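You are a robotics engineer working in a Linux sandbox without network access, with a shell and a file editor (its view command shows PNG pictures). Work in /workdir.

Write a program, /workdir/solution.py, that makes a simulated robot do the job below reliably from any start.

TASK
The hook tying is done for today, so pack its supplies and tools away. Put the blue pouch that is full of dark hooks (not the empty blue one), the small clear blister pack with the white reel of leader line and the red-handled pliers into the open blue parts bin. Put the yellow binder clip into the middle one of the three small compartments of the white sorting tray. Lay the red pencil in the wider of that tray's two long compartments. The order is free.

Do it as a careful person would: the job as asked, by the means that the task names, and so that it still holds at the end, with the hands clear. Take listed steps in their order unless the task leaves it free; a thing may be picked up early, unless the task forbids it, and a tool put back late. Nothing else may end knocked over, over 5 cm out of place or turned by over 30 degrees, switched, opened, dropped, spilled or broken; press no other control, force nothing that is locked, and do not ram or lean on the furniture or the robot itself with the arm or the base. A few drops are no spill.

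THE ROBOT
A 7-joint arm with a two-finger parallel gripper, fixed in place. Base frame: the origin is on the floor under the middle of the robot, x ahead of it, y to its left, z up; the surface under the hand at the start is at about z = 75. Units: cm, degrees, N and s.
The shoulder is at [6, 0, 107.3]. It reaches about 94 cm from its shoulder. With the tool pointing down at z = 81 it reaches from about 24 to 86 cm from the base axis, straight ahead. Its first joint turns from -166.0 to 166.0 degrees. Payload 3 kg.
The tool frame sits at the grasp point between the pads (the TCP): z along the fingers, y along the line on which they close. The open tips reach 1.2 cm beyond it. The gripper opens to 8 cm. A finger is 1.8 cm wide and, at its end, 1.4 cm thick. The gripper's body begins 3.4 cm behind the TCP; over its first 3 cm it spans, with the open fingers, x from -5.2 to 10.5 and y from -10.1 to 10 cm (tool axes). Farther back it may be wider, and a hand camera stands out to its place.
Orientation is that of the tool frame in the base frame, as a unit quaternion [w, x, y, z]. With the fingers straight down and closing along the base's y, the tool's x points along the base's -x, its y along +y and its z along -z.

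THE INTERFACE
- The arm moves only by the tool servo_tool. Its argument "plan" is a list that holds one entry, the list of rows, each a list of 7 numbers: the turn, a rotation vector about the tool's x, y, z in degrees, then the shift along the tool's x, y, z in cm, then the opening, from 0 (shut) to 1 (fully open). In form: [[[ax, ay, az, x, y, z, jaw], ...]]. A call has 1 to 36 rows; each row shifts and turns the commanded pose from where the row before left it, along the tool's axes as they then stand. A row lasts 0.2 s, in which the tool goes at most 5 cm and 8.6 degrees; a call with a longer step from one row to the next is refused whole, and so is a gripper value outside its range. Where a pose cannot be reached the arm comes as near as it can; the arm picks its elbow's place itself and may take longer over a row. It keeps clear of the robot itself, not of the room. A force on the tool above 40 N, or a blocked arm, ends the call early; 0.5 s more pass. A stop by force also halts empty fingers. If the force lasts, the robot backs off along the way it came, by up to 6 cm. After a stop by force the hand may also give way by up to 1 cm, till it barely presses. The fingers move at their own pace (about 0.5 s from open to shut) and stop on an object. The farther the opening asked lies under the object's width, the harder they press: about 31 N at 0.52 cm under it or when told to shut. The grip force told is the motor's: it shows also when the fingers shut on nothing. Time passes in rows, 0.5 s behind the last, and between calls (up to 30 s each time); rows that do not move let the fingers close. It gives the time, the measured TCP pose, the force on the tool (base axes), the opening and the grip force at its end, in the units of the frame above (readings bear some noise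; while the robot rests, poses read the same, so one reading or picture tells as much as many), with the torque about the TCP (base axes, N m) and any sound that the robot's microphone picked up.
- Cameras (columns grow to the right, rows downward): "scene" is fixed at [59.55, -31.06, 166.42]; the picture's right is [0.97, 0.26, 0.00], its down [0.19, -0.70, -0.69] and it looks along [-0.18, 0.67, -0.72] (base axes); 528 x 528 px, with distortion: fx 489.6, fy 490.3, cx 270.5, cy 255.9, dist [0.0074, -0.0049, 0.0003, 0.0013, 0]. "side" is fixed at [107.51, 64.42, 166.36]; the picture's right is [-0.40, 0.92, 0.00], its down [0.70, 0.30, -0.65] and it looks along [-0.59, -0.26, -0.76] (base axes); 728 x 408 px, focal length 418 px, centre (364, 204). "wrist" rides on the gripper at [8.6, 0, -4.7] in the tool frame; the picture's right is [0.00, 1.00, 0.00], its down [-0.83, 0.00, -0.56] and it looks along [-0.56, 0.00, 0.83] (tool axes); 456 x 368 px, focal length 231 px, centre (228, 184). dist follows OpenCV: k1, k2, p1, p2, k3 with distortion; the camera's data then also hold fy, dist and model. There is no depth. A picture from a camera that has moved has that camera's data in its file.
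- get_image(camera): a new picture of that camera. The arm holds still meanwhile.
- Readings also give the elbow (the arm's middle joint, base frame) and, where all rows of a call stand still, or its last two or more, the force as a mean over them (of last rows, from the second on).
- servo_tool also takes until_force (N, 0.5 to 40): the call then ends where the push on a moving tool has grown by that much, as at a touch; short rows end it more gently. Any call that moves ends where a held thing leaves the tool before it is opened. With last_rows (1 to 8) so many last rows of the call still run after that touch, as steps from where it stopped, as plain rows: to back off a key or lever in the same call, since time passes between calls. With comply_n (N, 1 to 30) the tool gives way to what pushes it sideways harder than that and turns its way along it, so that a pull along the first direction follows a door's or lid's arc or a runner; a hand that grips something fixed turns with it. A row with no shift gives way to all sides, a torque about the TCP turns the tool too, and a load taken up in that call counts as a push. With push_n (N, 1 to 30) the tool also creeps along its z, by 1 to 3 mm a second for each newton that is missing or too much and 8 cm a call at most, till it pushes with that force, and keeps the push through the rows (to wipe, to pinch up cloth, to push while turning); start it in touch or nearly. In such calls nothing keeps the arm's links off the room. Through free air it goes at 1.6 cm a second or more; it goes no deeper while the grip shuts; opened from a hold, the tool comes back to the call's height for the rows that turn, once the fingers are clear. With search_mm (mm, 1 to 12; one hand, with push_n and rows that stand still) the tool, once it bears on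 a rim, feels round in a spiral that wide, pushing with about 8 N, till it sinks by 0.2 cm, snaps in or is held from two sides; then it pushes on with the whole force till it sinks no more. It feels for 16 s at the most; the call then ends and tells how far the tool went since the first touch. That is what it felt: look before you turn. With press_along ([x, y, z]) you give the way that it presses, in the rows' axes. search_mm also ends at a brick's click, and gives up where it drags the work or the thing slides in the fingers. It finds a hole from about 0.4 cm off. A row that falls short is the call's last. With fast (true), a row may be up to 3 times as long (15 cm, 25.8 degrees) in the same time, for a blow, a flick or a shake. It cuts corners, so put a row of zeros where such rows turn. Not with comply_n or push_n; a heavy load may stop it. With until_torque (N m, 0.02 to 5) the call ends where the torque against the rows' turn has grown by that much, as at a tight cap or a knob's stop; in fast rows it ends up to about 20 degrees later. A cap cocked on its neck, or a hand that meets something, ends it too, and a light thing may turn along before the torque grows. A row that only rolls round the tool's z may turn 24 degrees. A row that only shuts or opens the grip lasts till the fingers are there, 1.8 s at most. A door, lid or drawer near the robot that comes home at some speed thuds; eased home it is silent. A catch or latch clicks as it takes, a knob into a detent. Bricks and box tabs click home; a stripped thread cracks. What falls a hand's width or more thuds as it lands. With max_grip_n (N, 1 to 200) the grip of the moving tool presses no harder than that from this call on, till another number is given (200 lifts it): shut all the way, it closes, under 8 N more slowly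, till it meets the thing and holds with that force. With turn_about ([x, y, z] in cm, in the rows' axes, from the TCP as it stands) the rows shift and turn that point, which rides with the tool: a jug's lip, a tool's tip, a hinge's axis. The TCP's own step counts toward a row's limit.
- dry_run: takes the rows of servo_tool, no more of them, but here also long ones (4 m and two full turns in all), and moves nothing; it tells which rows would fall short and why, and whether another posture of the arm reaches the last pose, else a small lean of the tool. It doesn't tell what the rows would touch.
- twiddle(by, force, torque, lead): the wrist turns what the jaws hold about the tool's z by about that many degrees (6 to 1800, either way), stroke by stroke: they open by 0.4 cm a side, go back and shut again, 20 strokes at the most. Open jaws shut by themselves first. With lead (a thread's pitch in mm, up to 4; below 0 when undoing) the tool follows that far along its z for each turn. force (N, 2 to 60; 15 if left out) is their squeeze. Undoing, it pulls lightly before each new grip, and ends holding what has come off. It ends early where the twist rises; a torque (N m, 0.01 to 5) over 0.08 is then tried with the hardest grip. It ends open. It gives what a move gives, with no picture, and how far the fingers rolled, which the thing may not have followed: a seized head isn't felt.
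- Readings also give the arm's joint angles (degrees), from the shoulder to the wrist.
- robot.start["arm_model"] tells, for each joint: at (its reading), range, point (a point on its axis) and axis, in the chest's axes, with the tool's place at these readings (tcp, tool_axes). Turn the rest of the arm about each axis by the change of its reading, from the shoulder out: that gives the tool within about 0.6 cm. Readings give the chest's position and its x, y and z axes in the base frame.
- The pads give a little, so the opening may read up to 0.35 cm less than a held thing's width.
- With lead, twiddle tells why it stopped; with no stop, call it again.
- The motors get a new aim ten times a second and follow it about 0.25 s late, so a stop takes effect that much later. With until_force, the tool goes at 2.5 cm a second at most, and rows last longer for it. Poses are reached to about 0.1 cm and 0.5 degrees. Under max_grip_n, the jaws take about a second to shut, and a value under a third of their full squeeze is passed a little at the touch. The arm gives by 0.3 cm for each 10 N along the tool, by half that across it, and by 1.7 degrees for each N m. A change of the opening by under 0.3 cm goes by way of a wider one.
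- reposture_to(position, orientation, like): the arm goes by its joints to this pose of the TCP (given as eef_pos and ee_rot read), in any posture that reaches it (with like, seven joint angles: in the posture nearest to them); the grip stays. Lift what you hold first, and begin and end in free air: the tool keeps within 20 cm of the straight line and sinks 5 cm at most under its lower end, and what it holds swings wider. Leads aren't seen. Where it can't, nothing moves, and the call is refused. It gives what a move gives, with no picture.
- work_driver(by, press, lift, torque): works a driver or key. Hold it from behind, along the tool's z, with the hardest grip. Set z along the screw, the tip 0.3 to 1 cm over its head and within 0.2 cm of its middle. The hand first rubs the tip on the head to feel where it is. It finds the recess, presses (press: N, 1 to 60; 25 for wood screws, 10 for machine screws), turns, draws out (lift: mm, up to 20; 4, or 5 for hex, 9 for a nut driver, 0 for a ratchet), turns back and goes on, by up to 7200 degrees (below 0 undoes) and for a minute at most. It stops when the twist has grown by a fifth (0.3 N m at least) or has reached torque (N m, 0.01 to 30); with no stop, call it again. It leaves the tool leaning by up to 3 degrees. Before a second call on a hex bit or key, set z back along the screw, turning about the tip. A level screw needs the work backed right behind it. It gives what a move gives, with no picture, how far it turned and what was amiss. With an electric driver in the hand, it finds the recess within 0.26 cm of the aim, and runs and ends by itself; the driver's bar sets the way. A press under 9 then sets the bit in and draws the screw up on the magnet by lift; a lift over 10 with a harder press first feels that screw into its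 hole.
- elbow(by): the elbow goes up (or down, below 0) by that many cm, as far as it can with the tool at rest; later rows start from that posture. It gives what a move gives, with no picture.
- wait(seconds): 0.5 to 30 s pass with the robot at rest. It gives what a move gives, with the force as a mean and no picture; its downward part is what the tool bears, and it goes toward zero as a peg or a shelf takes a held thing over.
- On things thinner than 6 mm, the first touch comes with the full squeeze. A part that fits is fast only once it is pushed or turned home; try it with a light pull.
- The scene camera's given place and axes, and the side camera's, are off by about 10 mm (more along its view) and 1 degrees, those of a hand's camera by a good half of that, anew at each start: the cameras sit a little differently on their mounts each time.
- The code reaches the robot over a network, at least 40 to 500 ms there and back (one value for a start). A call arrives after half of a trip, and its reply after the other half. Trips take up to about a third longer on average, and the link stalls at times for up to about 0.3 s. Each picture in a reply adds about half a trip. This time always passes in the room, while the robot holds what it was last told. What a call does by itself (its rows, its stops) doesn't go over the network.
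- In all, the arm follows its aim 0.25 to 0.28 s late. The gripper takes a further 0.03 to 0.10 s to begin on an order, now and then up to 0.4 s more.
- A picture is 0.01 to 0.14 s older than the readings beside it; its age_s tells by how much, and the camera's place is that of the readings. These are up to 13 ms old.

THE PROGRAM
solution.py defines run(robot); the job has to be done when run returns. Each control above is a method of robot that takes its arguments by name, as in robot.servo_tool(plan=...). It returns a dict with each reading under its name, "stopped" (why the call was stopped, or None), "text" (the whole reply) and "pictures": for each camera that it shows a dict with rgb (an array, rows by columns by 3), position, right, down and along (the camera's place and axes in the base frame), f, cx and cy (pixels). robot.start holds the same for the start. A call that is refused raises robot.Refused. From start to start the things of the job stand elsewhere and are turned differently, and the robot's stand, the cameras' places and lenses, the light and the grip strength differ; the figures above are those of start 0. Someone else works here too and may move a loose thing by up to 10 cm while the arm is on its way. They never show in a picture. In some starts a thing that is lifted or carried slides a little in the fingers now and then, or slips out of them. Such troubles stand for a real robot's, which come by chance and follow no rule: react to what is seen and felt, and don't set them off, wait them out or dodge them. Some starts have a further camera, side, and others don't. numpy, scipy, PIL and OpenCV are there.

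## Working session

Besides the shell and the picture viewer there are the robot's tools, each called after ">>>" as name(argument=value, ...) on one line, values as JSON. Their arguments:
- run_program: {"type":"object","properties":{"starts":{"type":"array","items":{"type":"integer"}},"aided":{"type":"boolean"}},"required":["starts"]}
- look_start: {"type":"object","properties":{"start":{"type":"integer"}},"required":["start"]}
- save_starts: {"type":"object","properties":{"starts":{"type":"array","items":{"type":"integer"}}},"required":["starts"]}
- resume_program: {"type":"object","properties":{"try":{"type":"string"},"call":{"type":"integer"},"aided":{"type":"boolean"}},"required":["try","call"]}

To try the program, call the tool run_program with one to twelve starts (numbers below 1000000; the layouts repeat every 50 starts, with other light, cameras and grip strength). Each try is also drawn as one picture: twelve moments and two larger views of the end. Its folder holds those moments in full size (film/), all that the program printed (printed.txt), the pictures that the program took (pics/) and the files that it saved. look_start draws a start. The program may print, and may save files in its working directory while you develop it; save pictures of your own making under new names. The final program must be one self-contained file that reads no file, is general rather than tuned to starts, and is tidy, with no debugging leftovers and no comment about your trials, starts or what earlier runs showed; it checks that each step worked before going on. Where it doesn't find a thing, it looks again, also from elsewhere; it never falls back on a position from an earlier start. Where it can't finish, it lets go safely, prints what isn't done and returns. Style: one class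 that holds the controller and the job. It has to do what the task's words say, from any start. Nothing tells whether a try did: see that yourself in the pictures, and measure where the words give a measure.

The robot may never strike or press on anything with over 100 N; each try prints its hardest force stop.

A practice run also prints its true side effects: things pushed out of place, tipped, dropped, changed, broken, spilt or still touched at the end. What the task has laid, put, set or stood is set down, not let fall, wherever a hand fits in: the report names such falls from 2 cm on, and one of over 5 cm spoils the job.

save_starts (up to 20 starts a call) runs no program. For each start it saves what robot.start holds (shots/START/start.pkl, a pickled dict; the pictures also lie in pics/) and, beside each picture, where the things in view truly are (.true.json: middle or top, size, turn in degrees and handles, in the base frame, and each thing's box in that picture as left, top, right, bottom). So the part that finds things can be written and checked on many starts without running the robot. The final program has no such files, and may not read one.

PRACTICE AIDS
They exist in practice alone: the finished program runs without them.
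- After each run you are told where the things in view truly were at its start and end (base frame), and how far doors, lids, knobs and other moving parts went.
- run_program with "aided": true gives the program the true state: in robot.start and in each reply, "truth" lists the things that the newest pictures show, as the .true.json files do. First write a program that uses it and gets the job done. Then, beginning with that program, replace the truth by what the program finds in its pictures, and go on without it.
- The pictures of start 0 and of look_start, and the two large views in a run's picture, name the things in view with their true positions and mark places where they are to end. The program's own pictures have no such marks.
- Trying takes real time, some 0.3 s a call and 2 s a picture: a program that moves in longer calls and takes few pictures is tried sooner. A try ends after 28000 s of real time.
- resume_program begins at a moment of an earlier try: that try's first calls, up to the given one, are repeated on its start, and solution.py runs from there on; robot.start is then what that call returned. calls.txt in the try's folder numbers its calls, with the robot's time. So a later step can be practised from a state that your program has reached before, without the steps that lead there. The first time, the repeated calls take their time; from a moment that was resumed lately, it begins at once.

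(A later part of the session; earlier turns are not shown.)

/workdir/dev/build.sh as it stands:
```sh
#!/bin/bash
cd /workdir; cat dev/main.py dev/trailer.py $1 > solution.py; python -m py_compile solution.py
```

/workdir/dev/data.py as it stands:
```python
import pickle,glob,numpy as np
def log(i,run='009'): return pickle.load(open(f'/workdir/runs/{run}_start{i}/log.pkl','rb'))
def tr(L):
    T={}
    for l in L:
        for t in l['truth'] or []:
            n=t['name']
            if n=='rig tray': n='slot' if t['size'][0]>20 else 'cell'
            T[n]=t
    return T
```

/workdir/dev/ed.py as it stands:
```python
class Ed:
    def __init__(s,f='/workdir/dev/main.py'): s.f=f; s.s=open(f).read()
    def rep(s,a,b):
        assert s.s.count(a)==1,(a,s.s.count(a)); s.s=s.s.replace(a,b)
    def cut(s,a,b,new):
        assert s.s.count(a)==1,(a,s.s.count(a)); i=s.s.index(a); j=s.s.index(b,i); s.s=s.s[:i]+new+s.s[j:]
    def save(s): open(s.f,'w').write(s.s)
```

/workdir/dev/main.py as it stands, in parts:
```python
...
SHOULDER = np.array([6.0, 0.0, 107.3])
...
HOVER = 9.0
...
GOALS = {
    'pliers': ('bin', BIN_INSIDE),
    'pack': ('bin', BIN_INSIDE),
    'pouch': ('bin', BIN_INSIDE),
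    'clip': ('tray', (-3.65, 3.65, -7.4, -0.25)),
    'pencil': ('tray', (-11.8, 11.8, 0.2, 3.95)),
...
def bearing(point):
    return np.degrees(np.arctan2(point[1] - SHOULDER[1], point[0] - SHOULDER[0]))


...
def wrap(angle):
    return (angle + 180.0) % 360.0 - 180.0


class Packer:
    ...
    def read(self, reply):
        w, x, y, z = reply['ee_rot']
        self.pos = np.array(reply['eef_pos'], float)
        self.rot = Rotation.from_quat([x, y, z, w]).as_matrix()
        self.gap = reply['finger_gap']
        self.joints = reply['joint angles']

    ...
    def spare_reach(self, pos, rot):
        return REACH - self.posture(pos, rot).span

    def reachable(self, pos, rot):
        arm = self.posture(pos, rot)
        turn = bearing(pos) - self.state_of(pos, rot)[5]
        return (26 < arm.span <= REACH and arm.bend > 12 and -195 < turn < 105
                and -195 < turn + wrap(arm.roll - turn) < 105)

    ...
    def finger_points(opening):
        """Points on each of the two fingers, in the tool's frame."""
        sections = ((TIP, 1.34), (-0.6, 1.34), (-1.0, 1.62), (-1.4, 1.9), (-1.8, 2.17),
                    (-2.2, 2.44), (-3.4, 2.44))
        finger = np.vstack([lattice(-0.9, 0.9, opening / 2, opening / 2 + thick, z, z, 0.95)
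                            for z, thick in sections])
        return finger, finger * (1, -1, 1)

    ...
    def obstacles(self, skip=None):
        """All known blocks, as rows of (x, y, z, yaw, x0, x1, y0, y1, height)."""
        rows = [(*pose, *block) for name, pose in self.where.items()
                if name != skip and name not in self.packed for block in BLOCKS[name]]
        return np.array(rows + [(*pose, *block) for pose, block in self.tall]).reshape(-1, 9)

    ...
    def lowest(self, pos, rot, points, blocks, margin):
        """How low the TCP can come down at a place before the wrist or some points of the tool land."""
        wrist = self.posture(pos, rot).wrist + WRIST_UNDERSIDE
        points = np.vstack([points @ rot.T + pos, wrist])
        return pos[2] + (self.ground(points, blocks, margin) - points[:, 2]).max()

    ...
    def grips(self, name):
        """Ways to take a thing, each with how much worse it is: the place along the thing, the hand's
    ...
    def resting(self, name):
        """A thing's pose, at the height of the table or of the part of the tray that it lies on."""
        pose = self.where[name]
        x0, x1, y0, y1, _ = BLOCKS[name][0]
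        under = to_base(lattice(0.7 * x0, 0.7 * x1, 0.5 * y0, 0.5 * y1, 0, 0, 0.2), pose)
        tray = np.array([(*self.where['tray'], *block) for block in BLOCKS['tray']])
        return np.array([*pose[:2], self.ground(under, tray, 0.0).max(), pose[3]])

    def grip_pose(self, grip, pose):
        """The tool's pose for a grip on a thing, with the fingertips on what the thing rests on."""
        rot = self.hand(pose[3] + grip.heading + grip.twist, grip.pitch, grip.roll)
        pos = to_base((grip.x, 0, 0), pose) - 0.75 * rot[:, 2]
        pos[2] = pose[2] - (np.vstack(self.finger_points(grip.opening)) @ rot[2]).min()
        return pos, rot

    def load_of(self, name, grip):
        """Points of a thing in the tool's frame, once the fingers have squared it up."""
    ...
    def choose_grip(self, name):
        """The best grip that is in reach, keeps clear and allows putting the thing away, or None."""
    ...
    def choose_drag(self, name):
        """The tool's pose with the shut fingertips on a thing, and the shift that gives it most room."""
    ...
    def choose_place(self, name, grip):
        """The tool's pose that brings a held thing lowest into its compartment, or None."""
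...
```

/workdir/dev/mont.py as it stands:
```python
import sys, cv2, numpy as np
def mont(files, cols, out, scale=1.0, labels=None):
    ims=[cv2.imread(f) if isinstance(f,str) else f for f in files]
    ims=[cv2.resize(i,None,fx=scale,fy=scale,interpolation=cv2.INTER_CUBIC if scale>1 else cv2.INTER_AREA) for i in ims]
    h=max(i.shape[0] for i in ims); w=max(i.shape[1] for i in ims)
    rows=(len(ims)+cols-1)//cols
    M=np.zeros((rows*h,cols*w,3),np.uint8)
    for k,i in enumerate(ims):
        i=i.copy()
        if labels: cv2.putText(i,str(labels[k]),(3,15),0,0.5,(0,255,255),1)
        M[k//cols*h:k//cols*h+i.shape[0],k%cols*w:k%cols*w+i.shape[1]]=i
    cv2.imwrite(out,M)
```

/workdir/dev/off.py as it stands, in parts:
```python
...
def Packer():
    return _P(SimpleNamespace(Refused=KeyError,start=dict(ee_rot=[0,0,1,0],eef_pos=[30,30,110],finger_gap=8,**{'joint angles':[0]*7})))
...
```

View /workdir/dev/a.png

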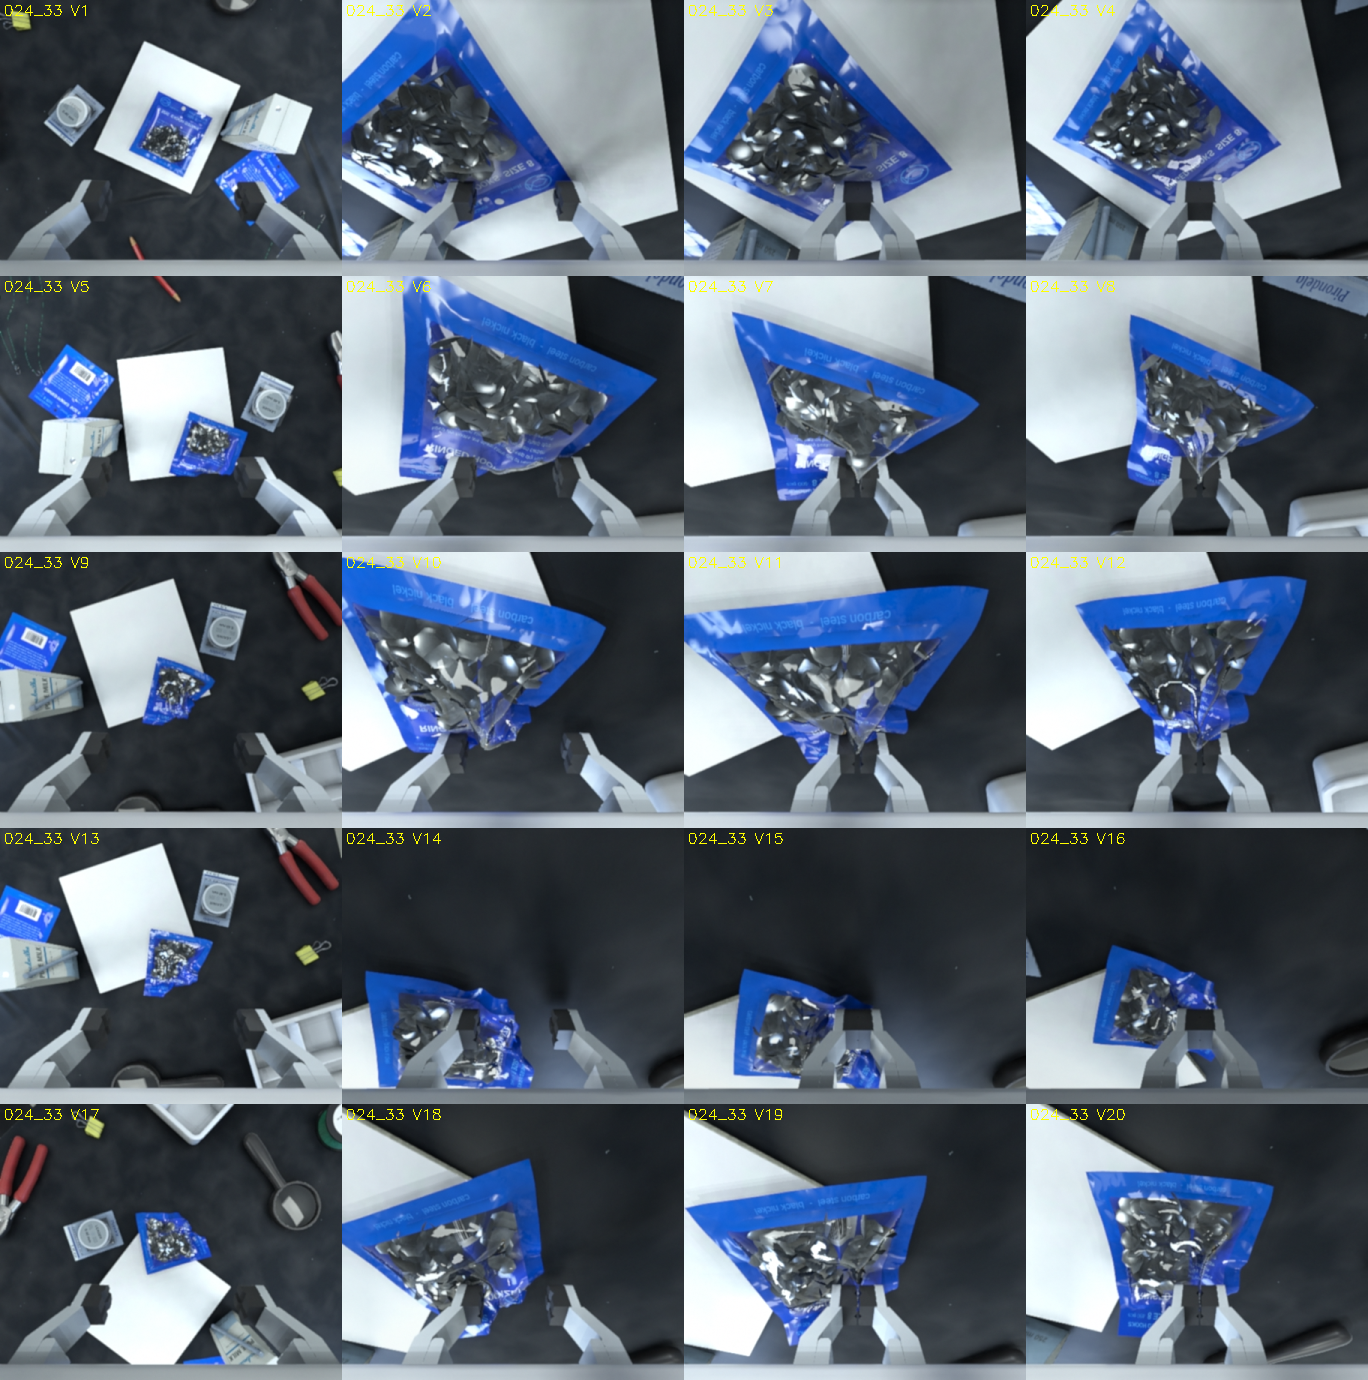

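```bash
cd /workdir/dev; export OMP_NUM_THREADS=1 OPENBLAS_NUM_THREADS=1; cat > t16.py <<'E'
from off import *
import cv2
from mont import mont
ims=[];labs=[]
for d,n in [('020_start17','pliers'),('022_start31','pliers'),('020_start20','pencil'),('022_start30','pencil')]:
    L=pickle.load(open('../runs/'+d+'/log.pkl','rb')); l=[l for l in L if len(l['where'])==7]
    import re
    T=open('../runs/'+d+'/trace.txt').read()
    print(d,re.findall(r'> pick\(%s,(.*)'%n,T))
    k=int(re.findall(r"match\(%s,V(\d+)"%n,T)[0])
    ims.append(L[k]['pic']['rgb'][...,::-1].copy()); labs.append(d)
    W=dict(L[k+1]['where']); P=Packer(); P.where={k:v.copy() for k,v in W.items()}
    c=[t for l in L for t in (l['truth'] or []) if t['name']=='milk carton'][0]
    P.tall=[(np.r_[c['centre'][:2],75,c['yaw']],(-3.6,3.6,-3.6,3.6,12.6))]
    for m in GOALS:
        if m==n: break
        P.packed.add(m)
    print(W[n],np.hypot(*(W[n][:2]-SHOULDER[:2])),wrap(W[n][3]-bearing(W[n])),P.choose_grip(n),'| early',l[7]['where'][n])
mont(ims,4,'a.png',scale=0.8,labels=labs)
E
python t16.py
```

```text
020_start17 ["{'spot': (-1.5, 0), 'heading': 0, 'twist': -30, 'pitch': 20, 'roll': -6, 'opening': 8.0})", "{'spot': (0.8, 0), 'heading': 0, 'twist': 0, 'pitch': 0, 'roll': 0, 'opening': 8.0})"]
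[ 39.55  42.29  75.   236.83] 53.98292218521554 -174.74737087993662 None | early [ 39.56  42.25  75.01 236.84]
022_start31 ["{'spot': (0.8, 0), 'heading': 180, 'twist': -30, 'pitch': -10, 'roll': 0, 'opening': 8.0})"]
[ 51.85  38.4   75.   206.37] 59.80610014657165 166.42445290733707 None | early [ 51.98  38.54  75.   203.  ]
020_start20 ["{'spot': (-4.0, 0), 'heading': 0, 'twist': 45, 'pitch': 35, 'roll': 0, 'opening': 4.4})", "{'spot': (6.0, 0), 'heading': 0, 'twist': 0, 'pitch': 0, 'roll': 0, 'opening': 2.6})"]
[ 82.44  37.92  75.   128.  ] 85.32310897002439 101.61689461298465 None | early [ 82.44  37.92  75.   128.  ]
022_start30 ["{'spot': (6.0, 0), 'heading': 0, 'twist': -15, 'pitch': 35, 'roll': 0, 'opening': 3.2})"]
[ 76.51 -34.98  75.    91.12] 78.71511513337468 117.50487317475904 None | early [ 76.55 -34.87  75.    92.  ]
```

View /workdir/dev/a.png

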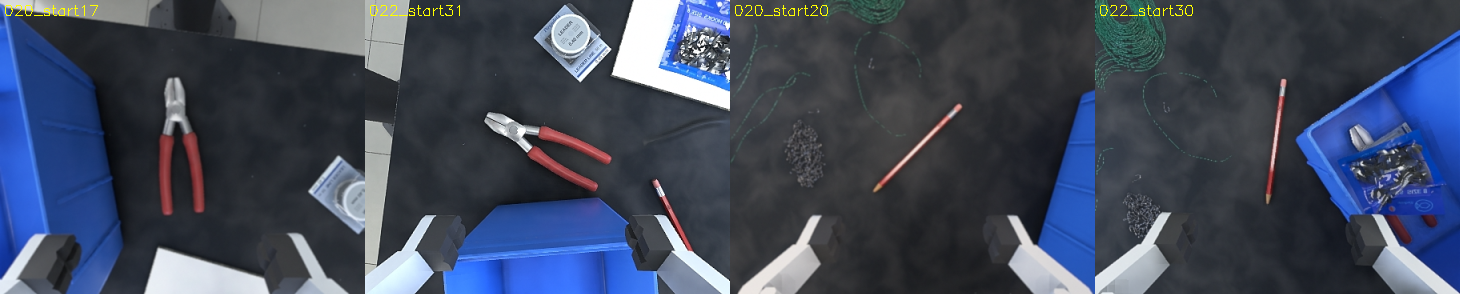

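```bash
cd /workdir/dev; export OMP_NUM_THREADS=1 OPENBLAS_NUM_THREADS=1; cat > t17.py <<'E'
from off import *
import re,collections
for d,n in [('020_start17','pliers'),('022_start31','pliers'),('020_start20','pencil'),('022_start30','pencil')]:
    L=pickle.load(open('../runs/'+d+'/log.pkl','rb'))
    T=open('../runs/'+d+'/trace.txt').read()
    k=int(re.findall(r"match\(%s,V(\d+)"%n,T)[0])
    W=dict(L[k+1]['where']); P=Packer(); P.where={k:v.copy() for k,v in W.items()}
    c=[t for l in L for t in (l['truth'] or []) if t['name']=='milk carton'][0]
    P.tall=[(np.r_[c['centre'][:2],75,c['yaw']],(-3.6,3.6,-3.6,3.6,12.6))]
    for m in GOALS:
        if m==n: break
        P.packed.add(m)
    pose,blocks=P.resting(n),P.obstacles(n); C=collections.Counter(); print(d,pose)
    for cost,g in P.grips(n):
        pos,rot=P.grip_pose(g,pose)
        if not(P.reachable(pos,rot) and P.reachable(pos+(0,0,HOVER),rot)): C['reach']+=1; continue
        pts=np.vstack([P.body+(0,0,.4),*P.finger_points(g.opening)])
        if not P.lowest(pos,rot,pts,blocks,.5)<pos[2]+.3: C['hand']+=1; continue
        print('  ',round(cost,1),vars(g),round(P.lowest(pos,rot,P.load_of(n,g),blocks,0)-pos[2],2),P.choose_place(n,g) is not None)
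    print(C)
    try: print('drag',P.choose_drag(n)[::2])
    except Exception as e: print(e)
E
python t17.py | cut -c1-150 | head -70
```

```text
020_start17 [ 39.55  42.29  75.   236.83]
Counter({'hand': 98, 'reach': 86})
drag (array([42.28, 46.48, 76.38]), array([-4.5,  0. ,  0. ]))
022_start31 [ 51.85  38.4   75.   206.37]
   9.7 {'x': -0.3, 'heading': 180, 'twist': -30, 'pitch': -10, 'roll': 0, 'opening': 8.0} 12.46 True
   12.7 {'x': 0.8, 'heading': 180, 'twist': -30, 'pitch': -10, 'roll': 0, 'opening': 8.0} 12.46 True
   14.7 {'x': 1.8, 'heading': 180, 'twist': -30, 'pitch': -10, 'roll': 0, 'opening': 8.0} 12.46 True
Counter({'hand': 141, 'reach': 40})
drag (array([56.03, 40.72, 76.57]), array([-4.23,  1.54,  0.  ]))
020_start20 [ 82.44  37.92  75.   128.  ]
   22.7 {'x': 6, 'heading': 0, 'twist': 30, 'pitch': 28, 'roll': 6, 'opening': 3.8} 0.0 False
   23.8 {'x': 6, 'heading': 0, 'twist': 30, 'pitch': 35, 'roll': 6, 'opening': 3.8} 0.0 False
   24.3 {'x': 6, 'heading': 0, 'twist': 45, 'pitch': 20, 'roll': 6, 'opening': 4.4} 0.0 False
   13.7 {'x': 6, 'heading': 0, 'twist': 45, 'pitch': 28, 'roll': 0, 'opening': 4.4} 0.0 False
   25.7 {'x': 6, 'heading': 0, 'twist': 45, 'pitch': 28, 'roll': 6, 'opening': 4.4} 0.0 False
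   14.8 {'x': 6, 'heading': 0, 'twist': 45, 'pitch': 35, 'roll': 0, 'opening': 4.4} 0.0 False
   26.8 {'x': 6, 'heading': 0, 'twist': 45, 'pitch': 35, 'roll': 6, 'opening': 4.4} 0.0 False
   26.8 {'x': 6, 'heading': 0, 'twist': 45, 'pitch': 35, 'roll': -6, 'opening': 4.4} 0.0 False
   27.3 {'x': -4, 'heading': 0, 'twist': 30, 'pitch': 35, 'roll': 6, 'opening': 3.8} 0.0 True
   29.2 {'x': -4, 'heading': 0, 'twist': 45, 'pitch': 28, 'roll': 6, 'opening': 4.4} 0.0 True
   18.3 {'x': -4, 'heading': 0, 'twist': 45, 'pitch': 35, 'roll': 0, 'opening': 4.4} 0.0 True
   25.7 {'x': 4, 'heading': 0, 'twist': 30, 'pitch': 28, 'roll': 6, 'opening': 3.8} 0.0 False
   26.8 {'x': 4, 'heading': 0, 'twist': 30, 'pitch': 35, 'roll': 6, 'opening': 3.8} 0.0 False
   27.3 {'x': 4, 'heading': 0, 'twist': 45, 'pitch': 20, 'roll': 6, 'opening': 4.4} 0.0 True
   16.7 {'x': 4, 'heading': 0, 'twist': 45, 'pitch': 28, 'roll': 0, 'opening': 4.4} 0.0 False
   28.7 {'x': 4, 'heading': 0, 'twist': 45, 'pitch': 28, 'roll': 6, 'opening': 4.4} 0.0 False
   17.8 {'x': 4, 'heading': 0, 'twist': 45, 'pitch': 35, 'roll': 0, 'opening': 4.4} 0.0 False
   29.8 {'x': 4, 'heading': 0, 'twist': 45, 'pitch': 35, 'roll': 6, 'opening': 4.4} 0.0 False
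   29.8 {'x': 4, 'heading': 0, 'twist': 45, 'pitch': 35, 'roll': -6, 'opening': 4.4} 0.0 False
   31.7 {'x': 0, 'heading': 0, 'twist': 30, 'pitch': 28, 'roll': 6, 'opening': 3.8} 0.0 True
   32.8 {'x': 0, 'heading': 0, 'twist': 30, 'pitch': 35, 'roll': 6, 'opening': 3.8} 0.0 False
   22.7 {'x': 0, 'heading': 0, 'twist': 45, 'pitch': 28, 'roll': 0, 'opening': 4.4} 0.0 False
   34.7 {'x': 0, 'heading': 0, 'twist': 45, 'pitch': 28, 'roll': 6, 'opening': 4.4} 0.0 True
   23.8 {'x': 0, 'heading': 0, 'twist': 45, 'pitch': 35, 'roll': 0, 'opening': 4.4} 0.0 False
   35.8 {'x': 0, 'heading': 0, 'twist': 45, 'pitch': 35, 'roll': 6, 'opening': 4.4} 0.0 False
   35.8 {'x': 0, 'heading': 0, 'twist': 45, 'pitch': 35, 'roll': -6, 'opening': 4.4} 0.0 False
Counter({'reach': 1231, 'hand': 3})
drag (array([82.34, 38.05, 76.65]), array([-4.23, -1.54,  0.  ]))
022_start30 [ 76.51 -34.98  75.    91.12]
   8.8 {'x': 6, 'heading': 0, 'twist': -15, 'pitch': 35, 'roll': 0, 'opening': 3.2} 12.44 True
   20.8 {'x': 6, 'heading': 0, 'twist': -15, 'pitch': 35, 'roll': -6, 'opening': 3.2} 12.44 True
   18.5 {'x': 6, 'heading': 180, 'twist': -30, 'pitch': 0, 'roll': 6, 'opening': 3.8} 12.44 True
   20.2 {'x': 6, 'heading': 180, 'twist': -30, 'pitch': -10, 'roll': 6, 'opening': 3.8} 12.44 True
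Counter({'reach': 705, 'hand': 551})
there is no room to get at the pencil
```

```bash
cd /workdir/dev; export OMP_NUM_THREADS=1 OPENBLAS_NUM_THREADS=1; cp main.py main_v3.py; cat > e15.py <<'E'
from ed import Ed
e=Ed()
e.cut("    def choose_grip(self, name):","    def choose_drag(self, name):",'''    def choose_grip(self, name):
        """The best grip that is in reach, keeps clear and allows putting the thing away, or None."""
        pose, blocks = self.resting(name), self.obstacles(name)
        options = []
        for cost, grip in self.grips(name):
            pos, rot = self.grip_pose(grip, pose)
            if not (self.reachable(pos, rot) and self.reachable(pos + (0, 0, HOVER), rot)):
                continue
            if grip.twist and self.lowest(pos, rot, self.load_of(name, grip), blocks, 0.0) > pos[2] + 1.0:
                if name != 'pencil':
                    continue
                cost += 6
            points = np.vstack([self.body + (0, 0, 0.4), *self.finger_points(grip.opening)])
            for margin, penalty in ((2.0, 0), (1.1, 3), (0.5, 9)):
                if self.lowest(pos, rot, points, blocks, margin) < pos[2] + 0.3:
                    options.append((cost + penalty + max(0.0, 1.5 - self.spare_reach(pos, rot)), grip))
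                    break
        useless = set()
        for _, grip in sorted(options, key=lambda option: option[0]):
            hold = (grip.x, grip.heading, grip.pitch, grip.roll)
            if hold not in useless and self.choose_place(name, grip) is not None:
                return grip
            useless.add(hold)
        return None

''')
e.rep("SQUEEZE = {'pouch': 10.0}","SQUEEZE = {'pouch': 5.0}")
e.save()
E
python e15.py; time python t16.py | cut -c1-220 | grep -v "^0"; cd ..; dev/build.sh
```

```text
[ 39.55  42.29  75.   236.83] 53.98292218521554 -174.74737087993662 None | early [ 39.56  42.25  75.01 236.84]
[ 51.85  38.4   75.   206.37] 59.80610014657165 166.42445290733707 None | early [ 51.98  38.54  75.   203.  ]
[ 82.44  37.92  75.   128.  ] 85.32310897002439 101.61689461298465 namespace(x=4, heading=0, twist=45, pitch=20, roll=6, opening=4.4) | early [ 82.44  37.92  75.   128.  ]
[ 76.51 -34.98  75.    91.12] 78.71511513337468 117.50487317475904 namespace(x=6, heading=0, twist=-15, pitch=35, roll=0, opening=3.2) | early [ 76.55 -34.87  75.    92.  ]
real	0m7.845s
user	0m7.699s
sys	0m0.147s
```

>>> run_program(starts=[17,31,20,30,32,33], aided=true)

```text
start 17: the program ran to its end; ended at 456 s after 192 calls; force stops 0; side effects: none; picture: runs/025_start17/film.png
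truly, at the start (base frame, cm): hook pouch middle [54.0, 63.8, 76.0]; blue bin top [54.7, 35.1, 75.4], turned 153.0 degrees; leader line pack middle [25.6, 61.4, 76.0], turned 12.0 degrees; rig tray top [2.8, 75.9, 75.4], turned -153.0 degrees; pliers middle [39.0, 42.8, 75.8], turned -123.0 degrees; pencil middle [71.6, 48.6, 75.4], turned 159.0 degrees; rig tray top [5.5, 70.7, 75.4], turned -153.0 degrees; clip jaw middle [12.2, 55.7, 75.9], turned to -0.0 degrees (shut 0.0, open 24.0); parts bin middle [54.7, 35.1, 81.2], turned 153.0 degrees
truly, at the end (base frame, cm): hook pouch middle [56.2, 37.5, 79.9]; leader line pack middle [57.0, 37.0, 77.9], turned 63.0 degrees; binder clip middle [2.9, 75.7, 75.8], turned 118.0 degrees; rig tray top [2.8, 75.9, 75.4], turned -153.0 degrees; pliers middle [55.6, 35.2, 76.2], turned 62.0 degrees; pencil middle [5.8, 70.8, 75.8], turned -153.0 degrees; rig tray top [5.5, 70.7, 75.4], turned -153.0 degrees; sorting tray middle [4.5, 72.5, 76.7], turned -153.0 degrees; clip jaw middle [3.4, 74.8, 76.3], turned to -0.0 degrees (shut 0.0, open 24.0)
truly, parts that move: clip jaw turns from 0 (shut) to 24 (open) degrees: -0 at the start, -0 to -0 on the way, -0 at the end
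Trouble: the pack did not stay in place
Trouble: stopped in row 12: the held thing left the tool; the commanded pose is now the measured one
Everything is put away.

start 31: the program ran to its end; ended at 474 s after 208 calls; force stops 0; side effects: none; picture: runs/025_start31/film.png
truly, at the start (base frame, cm): hook pouch middle [54.0, 63.8, 76.0]; leader line pack middle [43.1, 49.9, 76.0], turned 99.0 degrees; binder clip middle [27.7, 51.0, 75.4], turned -141.0 degrees; rig tray top [7.5, 70.7, 75.4], turned -156.0 degrees; pliers middle [51.6, 39.0, 75.8], turned -154.0 degrees; pencil middle [73.0, 45.5, 75.4], turned -11.0 degrees; rig tray top [9.9, 65.2, 75.4], turned -156.0 degrees; clip jaw middle [28.5, 51.7, 75.9], turned to -0.0 degrees (shut 0.0, open 24.0)
truly, at the end (base frame, cm): hook pouch middle [71.7, 26.3, 77.5]; leader line pack middle [69.6, 25.3, 76.4], turned -33.0 degrees; binder clip middle [7.9, 71.5, 75.8], turned 112.0 degrees; rig tray top [8.0, 70.9, 75.4], turned -157.0 degrees; pliers middle [67.6, 27.6, 78.4], turned -29.0 degrees; pencil middle [10.2, 65.4, 75.8], turned 24.0 degrees; rig tray top [10.3, 65.5, 75.4], turned -157.0 degrees; parts bin middle [67.6, 27.7, 81.2], turned 57.0 degrees
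truly, parts that move: clip jaw turns from 0 (shut) to 24 (open) degrees: -0 at the start, -0 to -0 on the way, -0 at the end
Everything is put away.

start 20: the program ran to its end; ended at 386 s after 157 calls; force stops 0; side effects: none; picture: runs/025_start20/film.png
truly, at the start (base frame, cm): hook pouch middle [54.0, 63.8, 76.0]; leader line pack middle [27.9, 57.9, 76.0], turned -46.0 degrees; binder clip middle [23.9, 40.6, 75.4], turned 0.0 degrees; rig tray top [3.8, 78.8, 75.4], turned 132.0 degrees; pliers middle [42.5, 37.8, 75.8], turned -127.0 degrees; pencil middle [82.6, 37.4, 75.4], turned 127.0 degrees; rig tray top [-0.6, 74.8, 75.4], turned 132.0 degrees; clip jaw middle [22.9, 40.6, 75.9], turned to -0.0 degrees (shut 0.0, open 24.0)
truly, at the end (base frame, cm): hook pouch middle [72.1, 12.1, 79.9]; leader line pack middle [70.8, 10.9, 77.8], turned 156.0 degrees; binder clip middle [3.9, 78.6, 75.8], turned -139.0 degrees; rig tray top [3.8, 78.8, 75.4], turned 132.0 degrees; pliers middle [72.7, 10.6, 76.2], turned -25.0 degrees; pencil middle [-0.2, 74.2, 75.8], turned 132.0 degrees; rig tray top [-0.6, 74.8, 75.4], turned 132.0 degrees; sorting tray middle [1.0, 76.2, 76.7], turned 132.0 degrees
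truly, parts that move: clip jaw turns from 0 (shut) to 24 (open) degrees: -0 at the start, -0 to -0 on the way, -0 at the end
Trouble: the pack did not stay in place
Trouble: no proper hold on the pencil
Everything is put away.

start 30: the program ran to its end; ended at 269 s after 123 calls; force stops 0; side effects: none; picture: runs/025_start30/film.png
truly, at the start (base frame, cm): hook pouch middle [78.3, 6.9, 76.0]; blue bin top [61.0, -32.6, 75.4], turned 42.0 degrees; leader line pack middle [59.8, 3.7, 76.0], turned -30.0 degrees; binder clip middle [41.8, 13.1, 75.4], turned -116.0 degrees; rig tray top [55.2, 44.1, 75.4], turned 98.0 degrees; pliers middle [43.1, -5.2, 75.8], turned 59.0 degrees; pencil middle [76.5, -35.5, 75.4], turned 91.0 degrees; rig tray top [49.3, 43.3, 75.4], turned 98.0 degrees; clip jaw middle [42.2, 14.0, 75.9], turned to -0.0 degrees (shut 0.0, open 24.0); foam board middle [77.0, 9.7, 75.3], turned -99.0 degrees
truly, at the end (base frame, cm): hook pouch middle [63.2, -33.8, 80.4]; blue bin top [61.0, -32.6, 75.4], turned 42.0 degrees; leader line pack middle [61.4, -35.3, 77.8], turned -48.0 degrees; binder clip middle [55.5, 44.2, 75.8], turned -81.0 degrees; rig tray top [55.2, 44.1, 75.4], turned 98.0 degrees; pliers middle [60.3, -32.8, 76.2], turned -49.0 degrees; pencil middle [49.9, 42.8, 75.8], turned 102.0 degrees; rig tray top [49.3, 43.3, 75.4], turned 98.0 degrees; sorting tray middle [51.4, 43.6, 76.7], turned 98.0 degrees; clip jaw middle [55.3, 45.2, 76.3], turned to -0.0 degrees (shut 0.0, open 24.0)
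truly, parts that move: clip jaw turns from 0 (shut) to 24 (open) degrees: -0 at the start, -0 to -0 on the way, -0 at the end
Everything is put away.

start 32: the program ran to its end; ended at 354 s after 163 calls; force stops 0; side effects: none; picture: runs/025_start32/film.png
truly, at the start (base frame, cm): hook pouch middle [54.0, 56.7, 76.0]; blue bin top [66.8, 11.7, 75.4], turned -49.0 degrees; leader line pack middle [39.2, 45.5, 76.0], turned -141.0 degrees; binder clip middle [25.9, 51.3, 75.4], turned -34.0 degrees; rig tray top [2.9, 62.9, 75.4], turned -44.0 degrees; pliers middle [56.1, 30.6, 75.8], turned 14.0 degrees; pencil middle [72.1, 48.6, 75.4], turned -133.0 degrees; rig tray top [7.0, 67.1, 75.4], turned -44.0 degrees
truly, at the end (base frame, cm): hook pouch middle [63.2, 9.4, 79.4]; blue bin top [66.8, 11.7, 75.4], turned -50.0 degrees; leader line pack middle [65.7, 8.9, 77.8], turned -140.0 degrees; rig tray top [2.9, 62.9, 75.4], turned -44.0 degrees; pliers middle [66.3, 10.2, 76.2], turned 41.0 degrees; pencil middle [6.9, 66.8, 75.8], turned 137.0 degrees; rig tray top [7.0, 67.1, 75.4], turned -44.0 degrees; clip jaw middle [3.5, 62.0, 76.3], turned to -0.0 degrees (shut 0.0, open 24.0); sorting tray middle [5.5, 65.6, 76.7], turned -44.0 degrees
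truly, parts that move: clip jaw turns from 0 (shut) to 24 (open) degrees: -0 at the start, -0 to -0 on the way, -0 at the end
Trouble: stopped in row 9: the held thing left the tool; the commanded pose is now the measured one
Trouble: stopped in row 8: the held thing left the tool; the commanded pose is now the measured one
Everything is put away.

start 33: the program ran to its end; ended at 324 s after 151 calls; force stops 0; side effects: none; picture: runs/025_start33/film.png
truly, at the start (base frame, cm): hook pouch middle [54.0, 56.8, 76.0]; blue bin top [79.8, 14.0, 75.4], turned -152.0 degrees; leader line pack middle [42.8, 43.9, 76.0], turned 20.0 degrees; binder clip middle [23.9, 42.9, 75.4], turned -109.0 degrees; rig tray top [16.3, 54.6, 75.4], turned 48.0 degrees; pliers middle [34.8, 30.0, 75.8], turned -19.0 degrees; pencil middle [74.7, 41.6, 75.4], turned 176.0 degrees; rig tray top [11.8, 58.6, 75.4], turned 48.0 degrees; clip jaw middle [24.3, 43.9, 75.9], turned to -0.0 degrees (shut 0.0, open 24.0)
truly, at the end (base frame, cm): hook pouch middle [78.4, 17.5, 79.6]; blue bin top [79.8, 14.0, 75.4], turned -152.0 degrees; leader line pack middle [77.2, 16.3, 77.9], turned -152.0 degrees; binder clip middle [16.1, 54.3, 75.8], turned 141.0 degrees; rig tray top [16.1, 54.4, 75.4], turned 48.0 degrees; pliers middle [80.1, 15.4, 76.2], turned 118.0 degrees; pencil middle [10.9, 57.6, 75.8], turned 49.0 degrees; rig tray top [11.7, 58.4, 75.4], turned 48.0 degrees; clip jaw middle [16.9, 53.6, 76.3], turned to -0.0 degrees (shut 0.0, open 24.0); sorting tray middle [13.3, 57.0, 76.7], turned 48.0 degrees
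truly, parts that move: clip jaw turns from 0 (shut) to 24 (open) degrees: -0 at the start, -0 to -0 on the way, -0 at the end
Trouble: the pliers did not stay in place
Trouble: stopped in row 19: the held thing left the tool; the commanded pose is now the measured one
Everything is put away.
```

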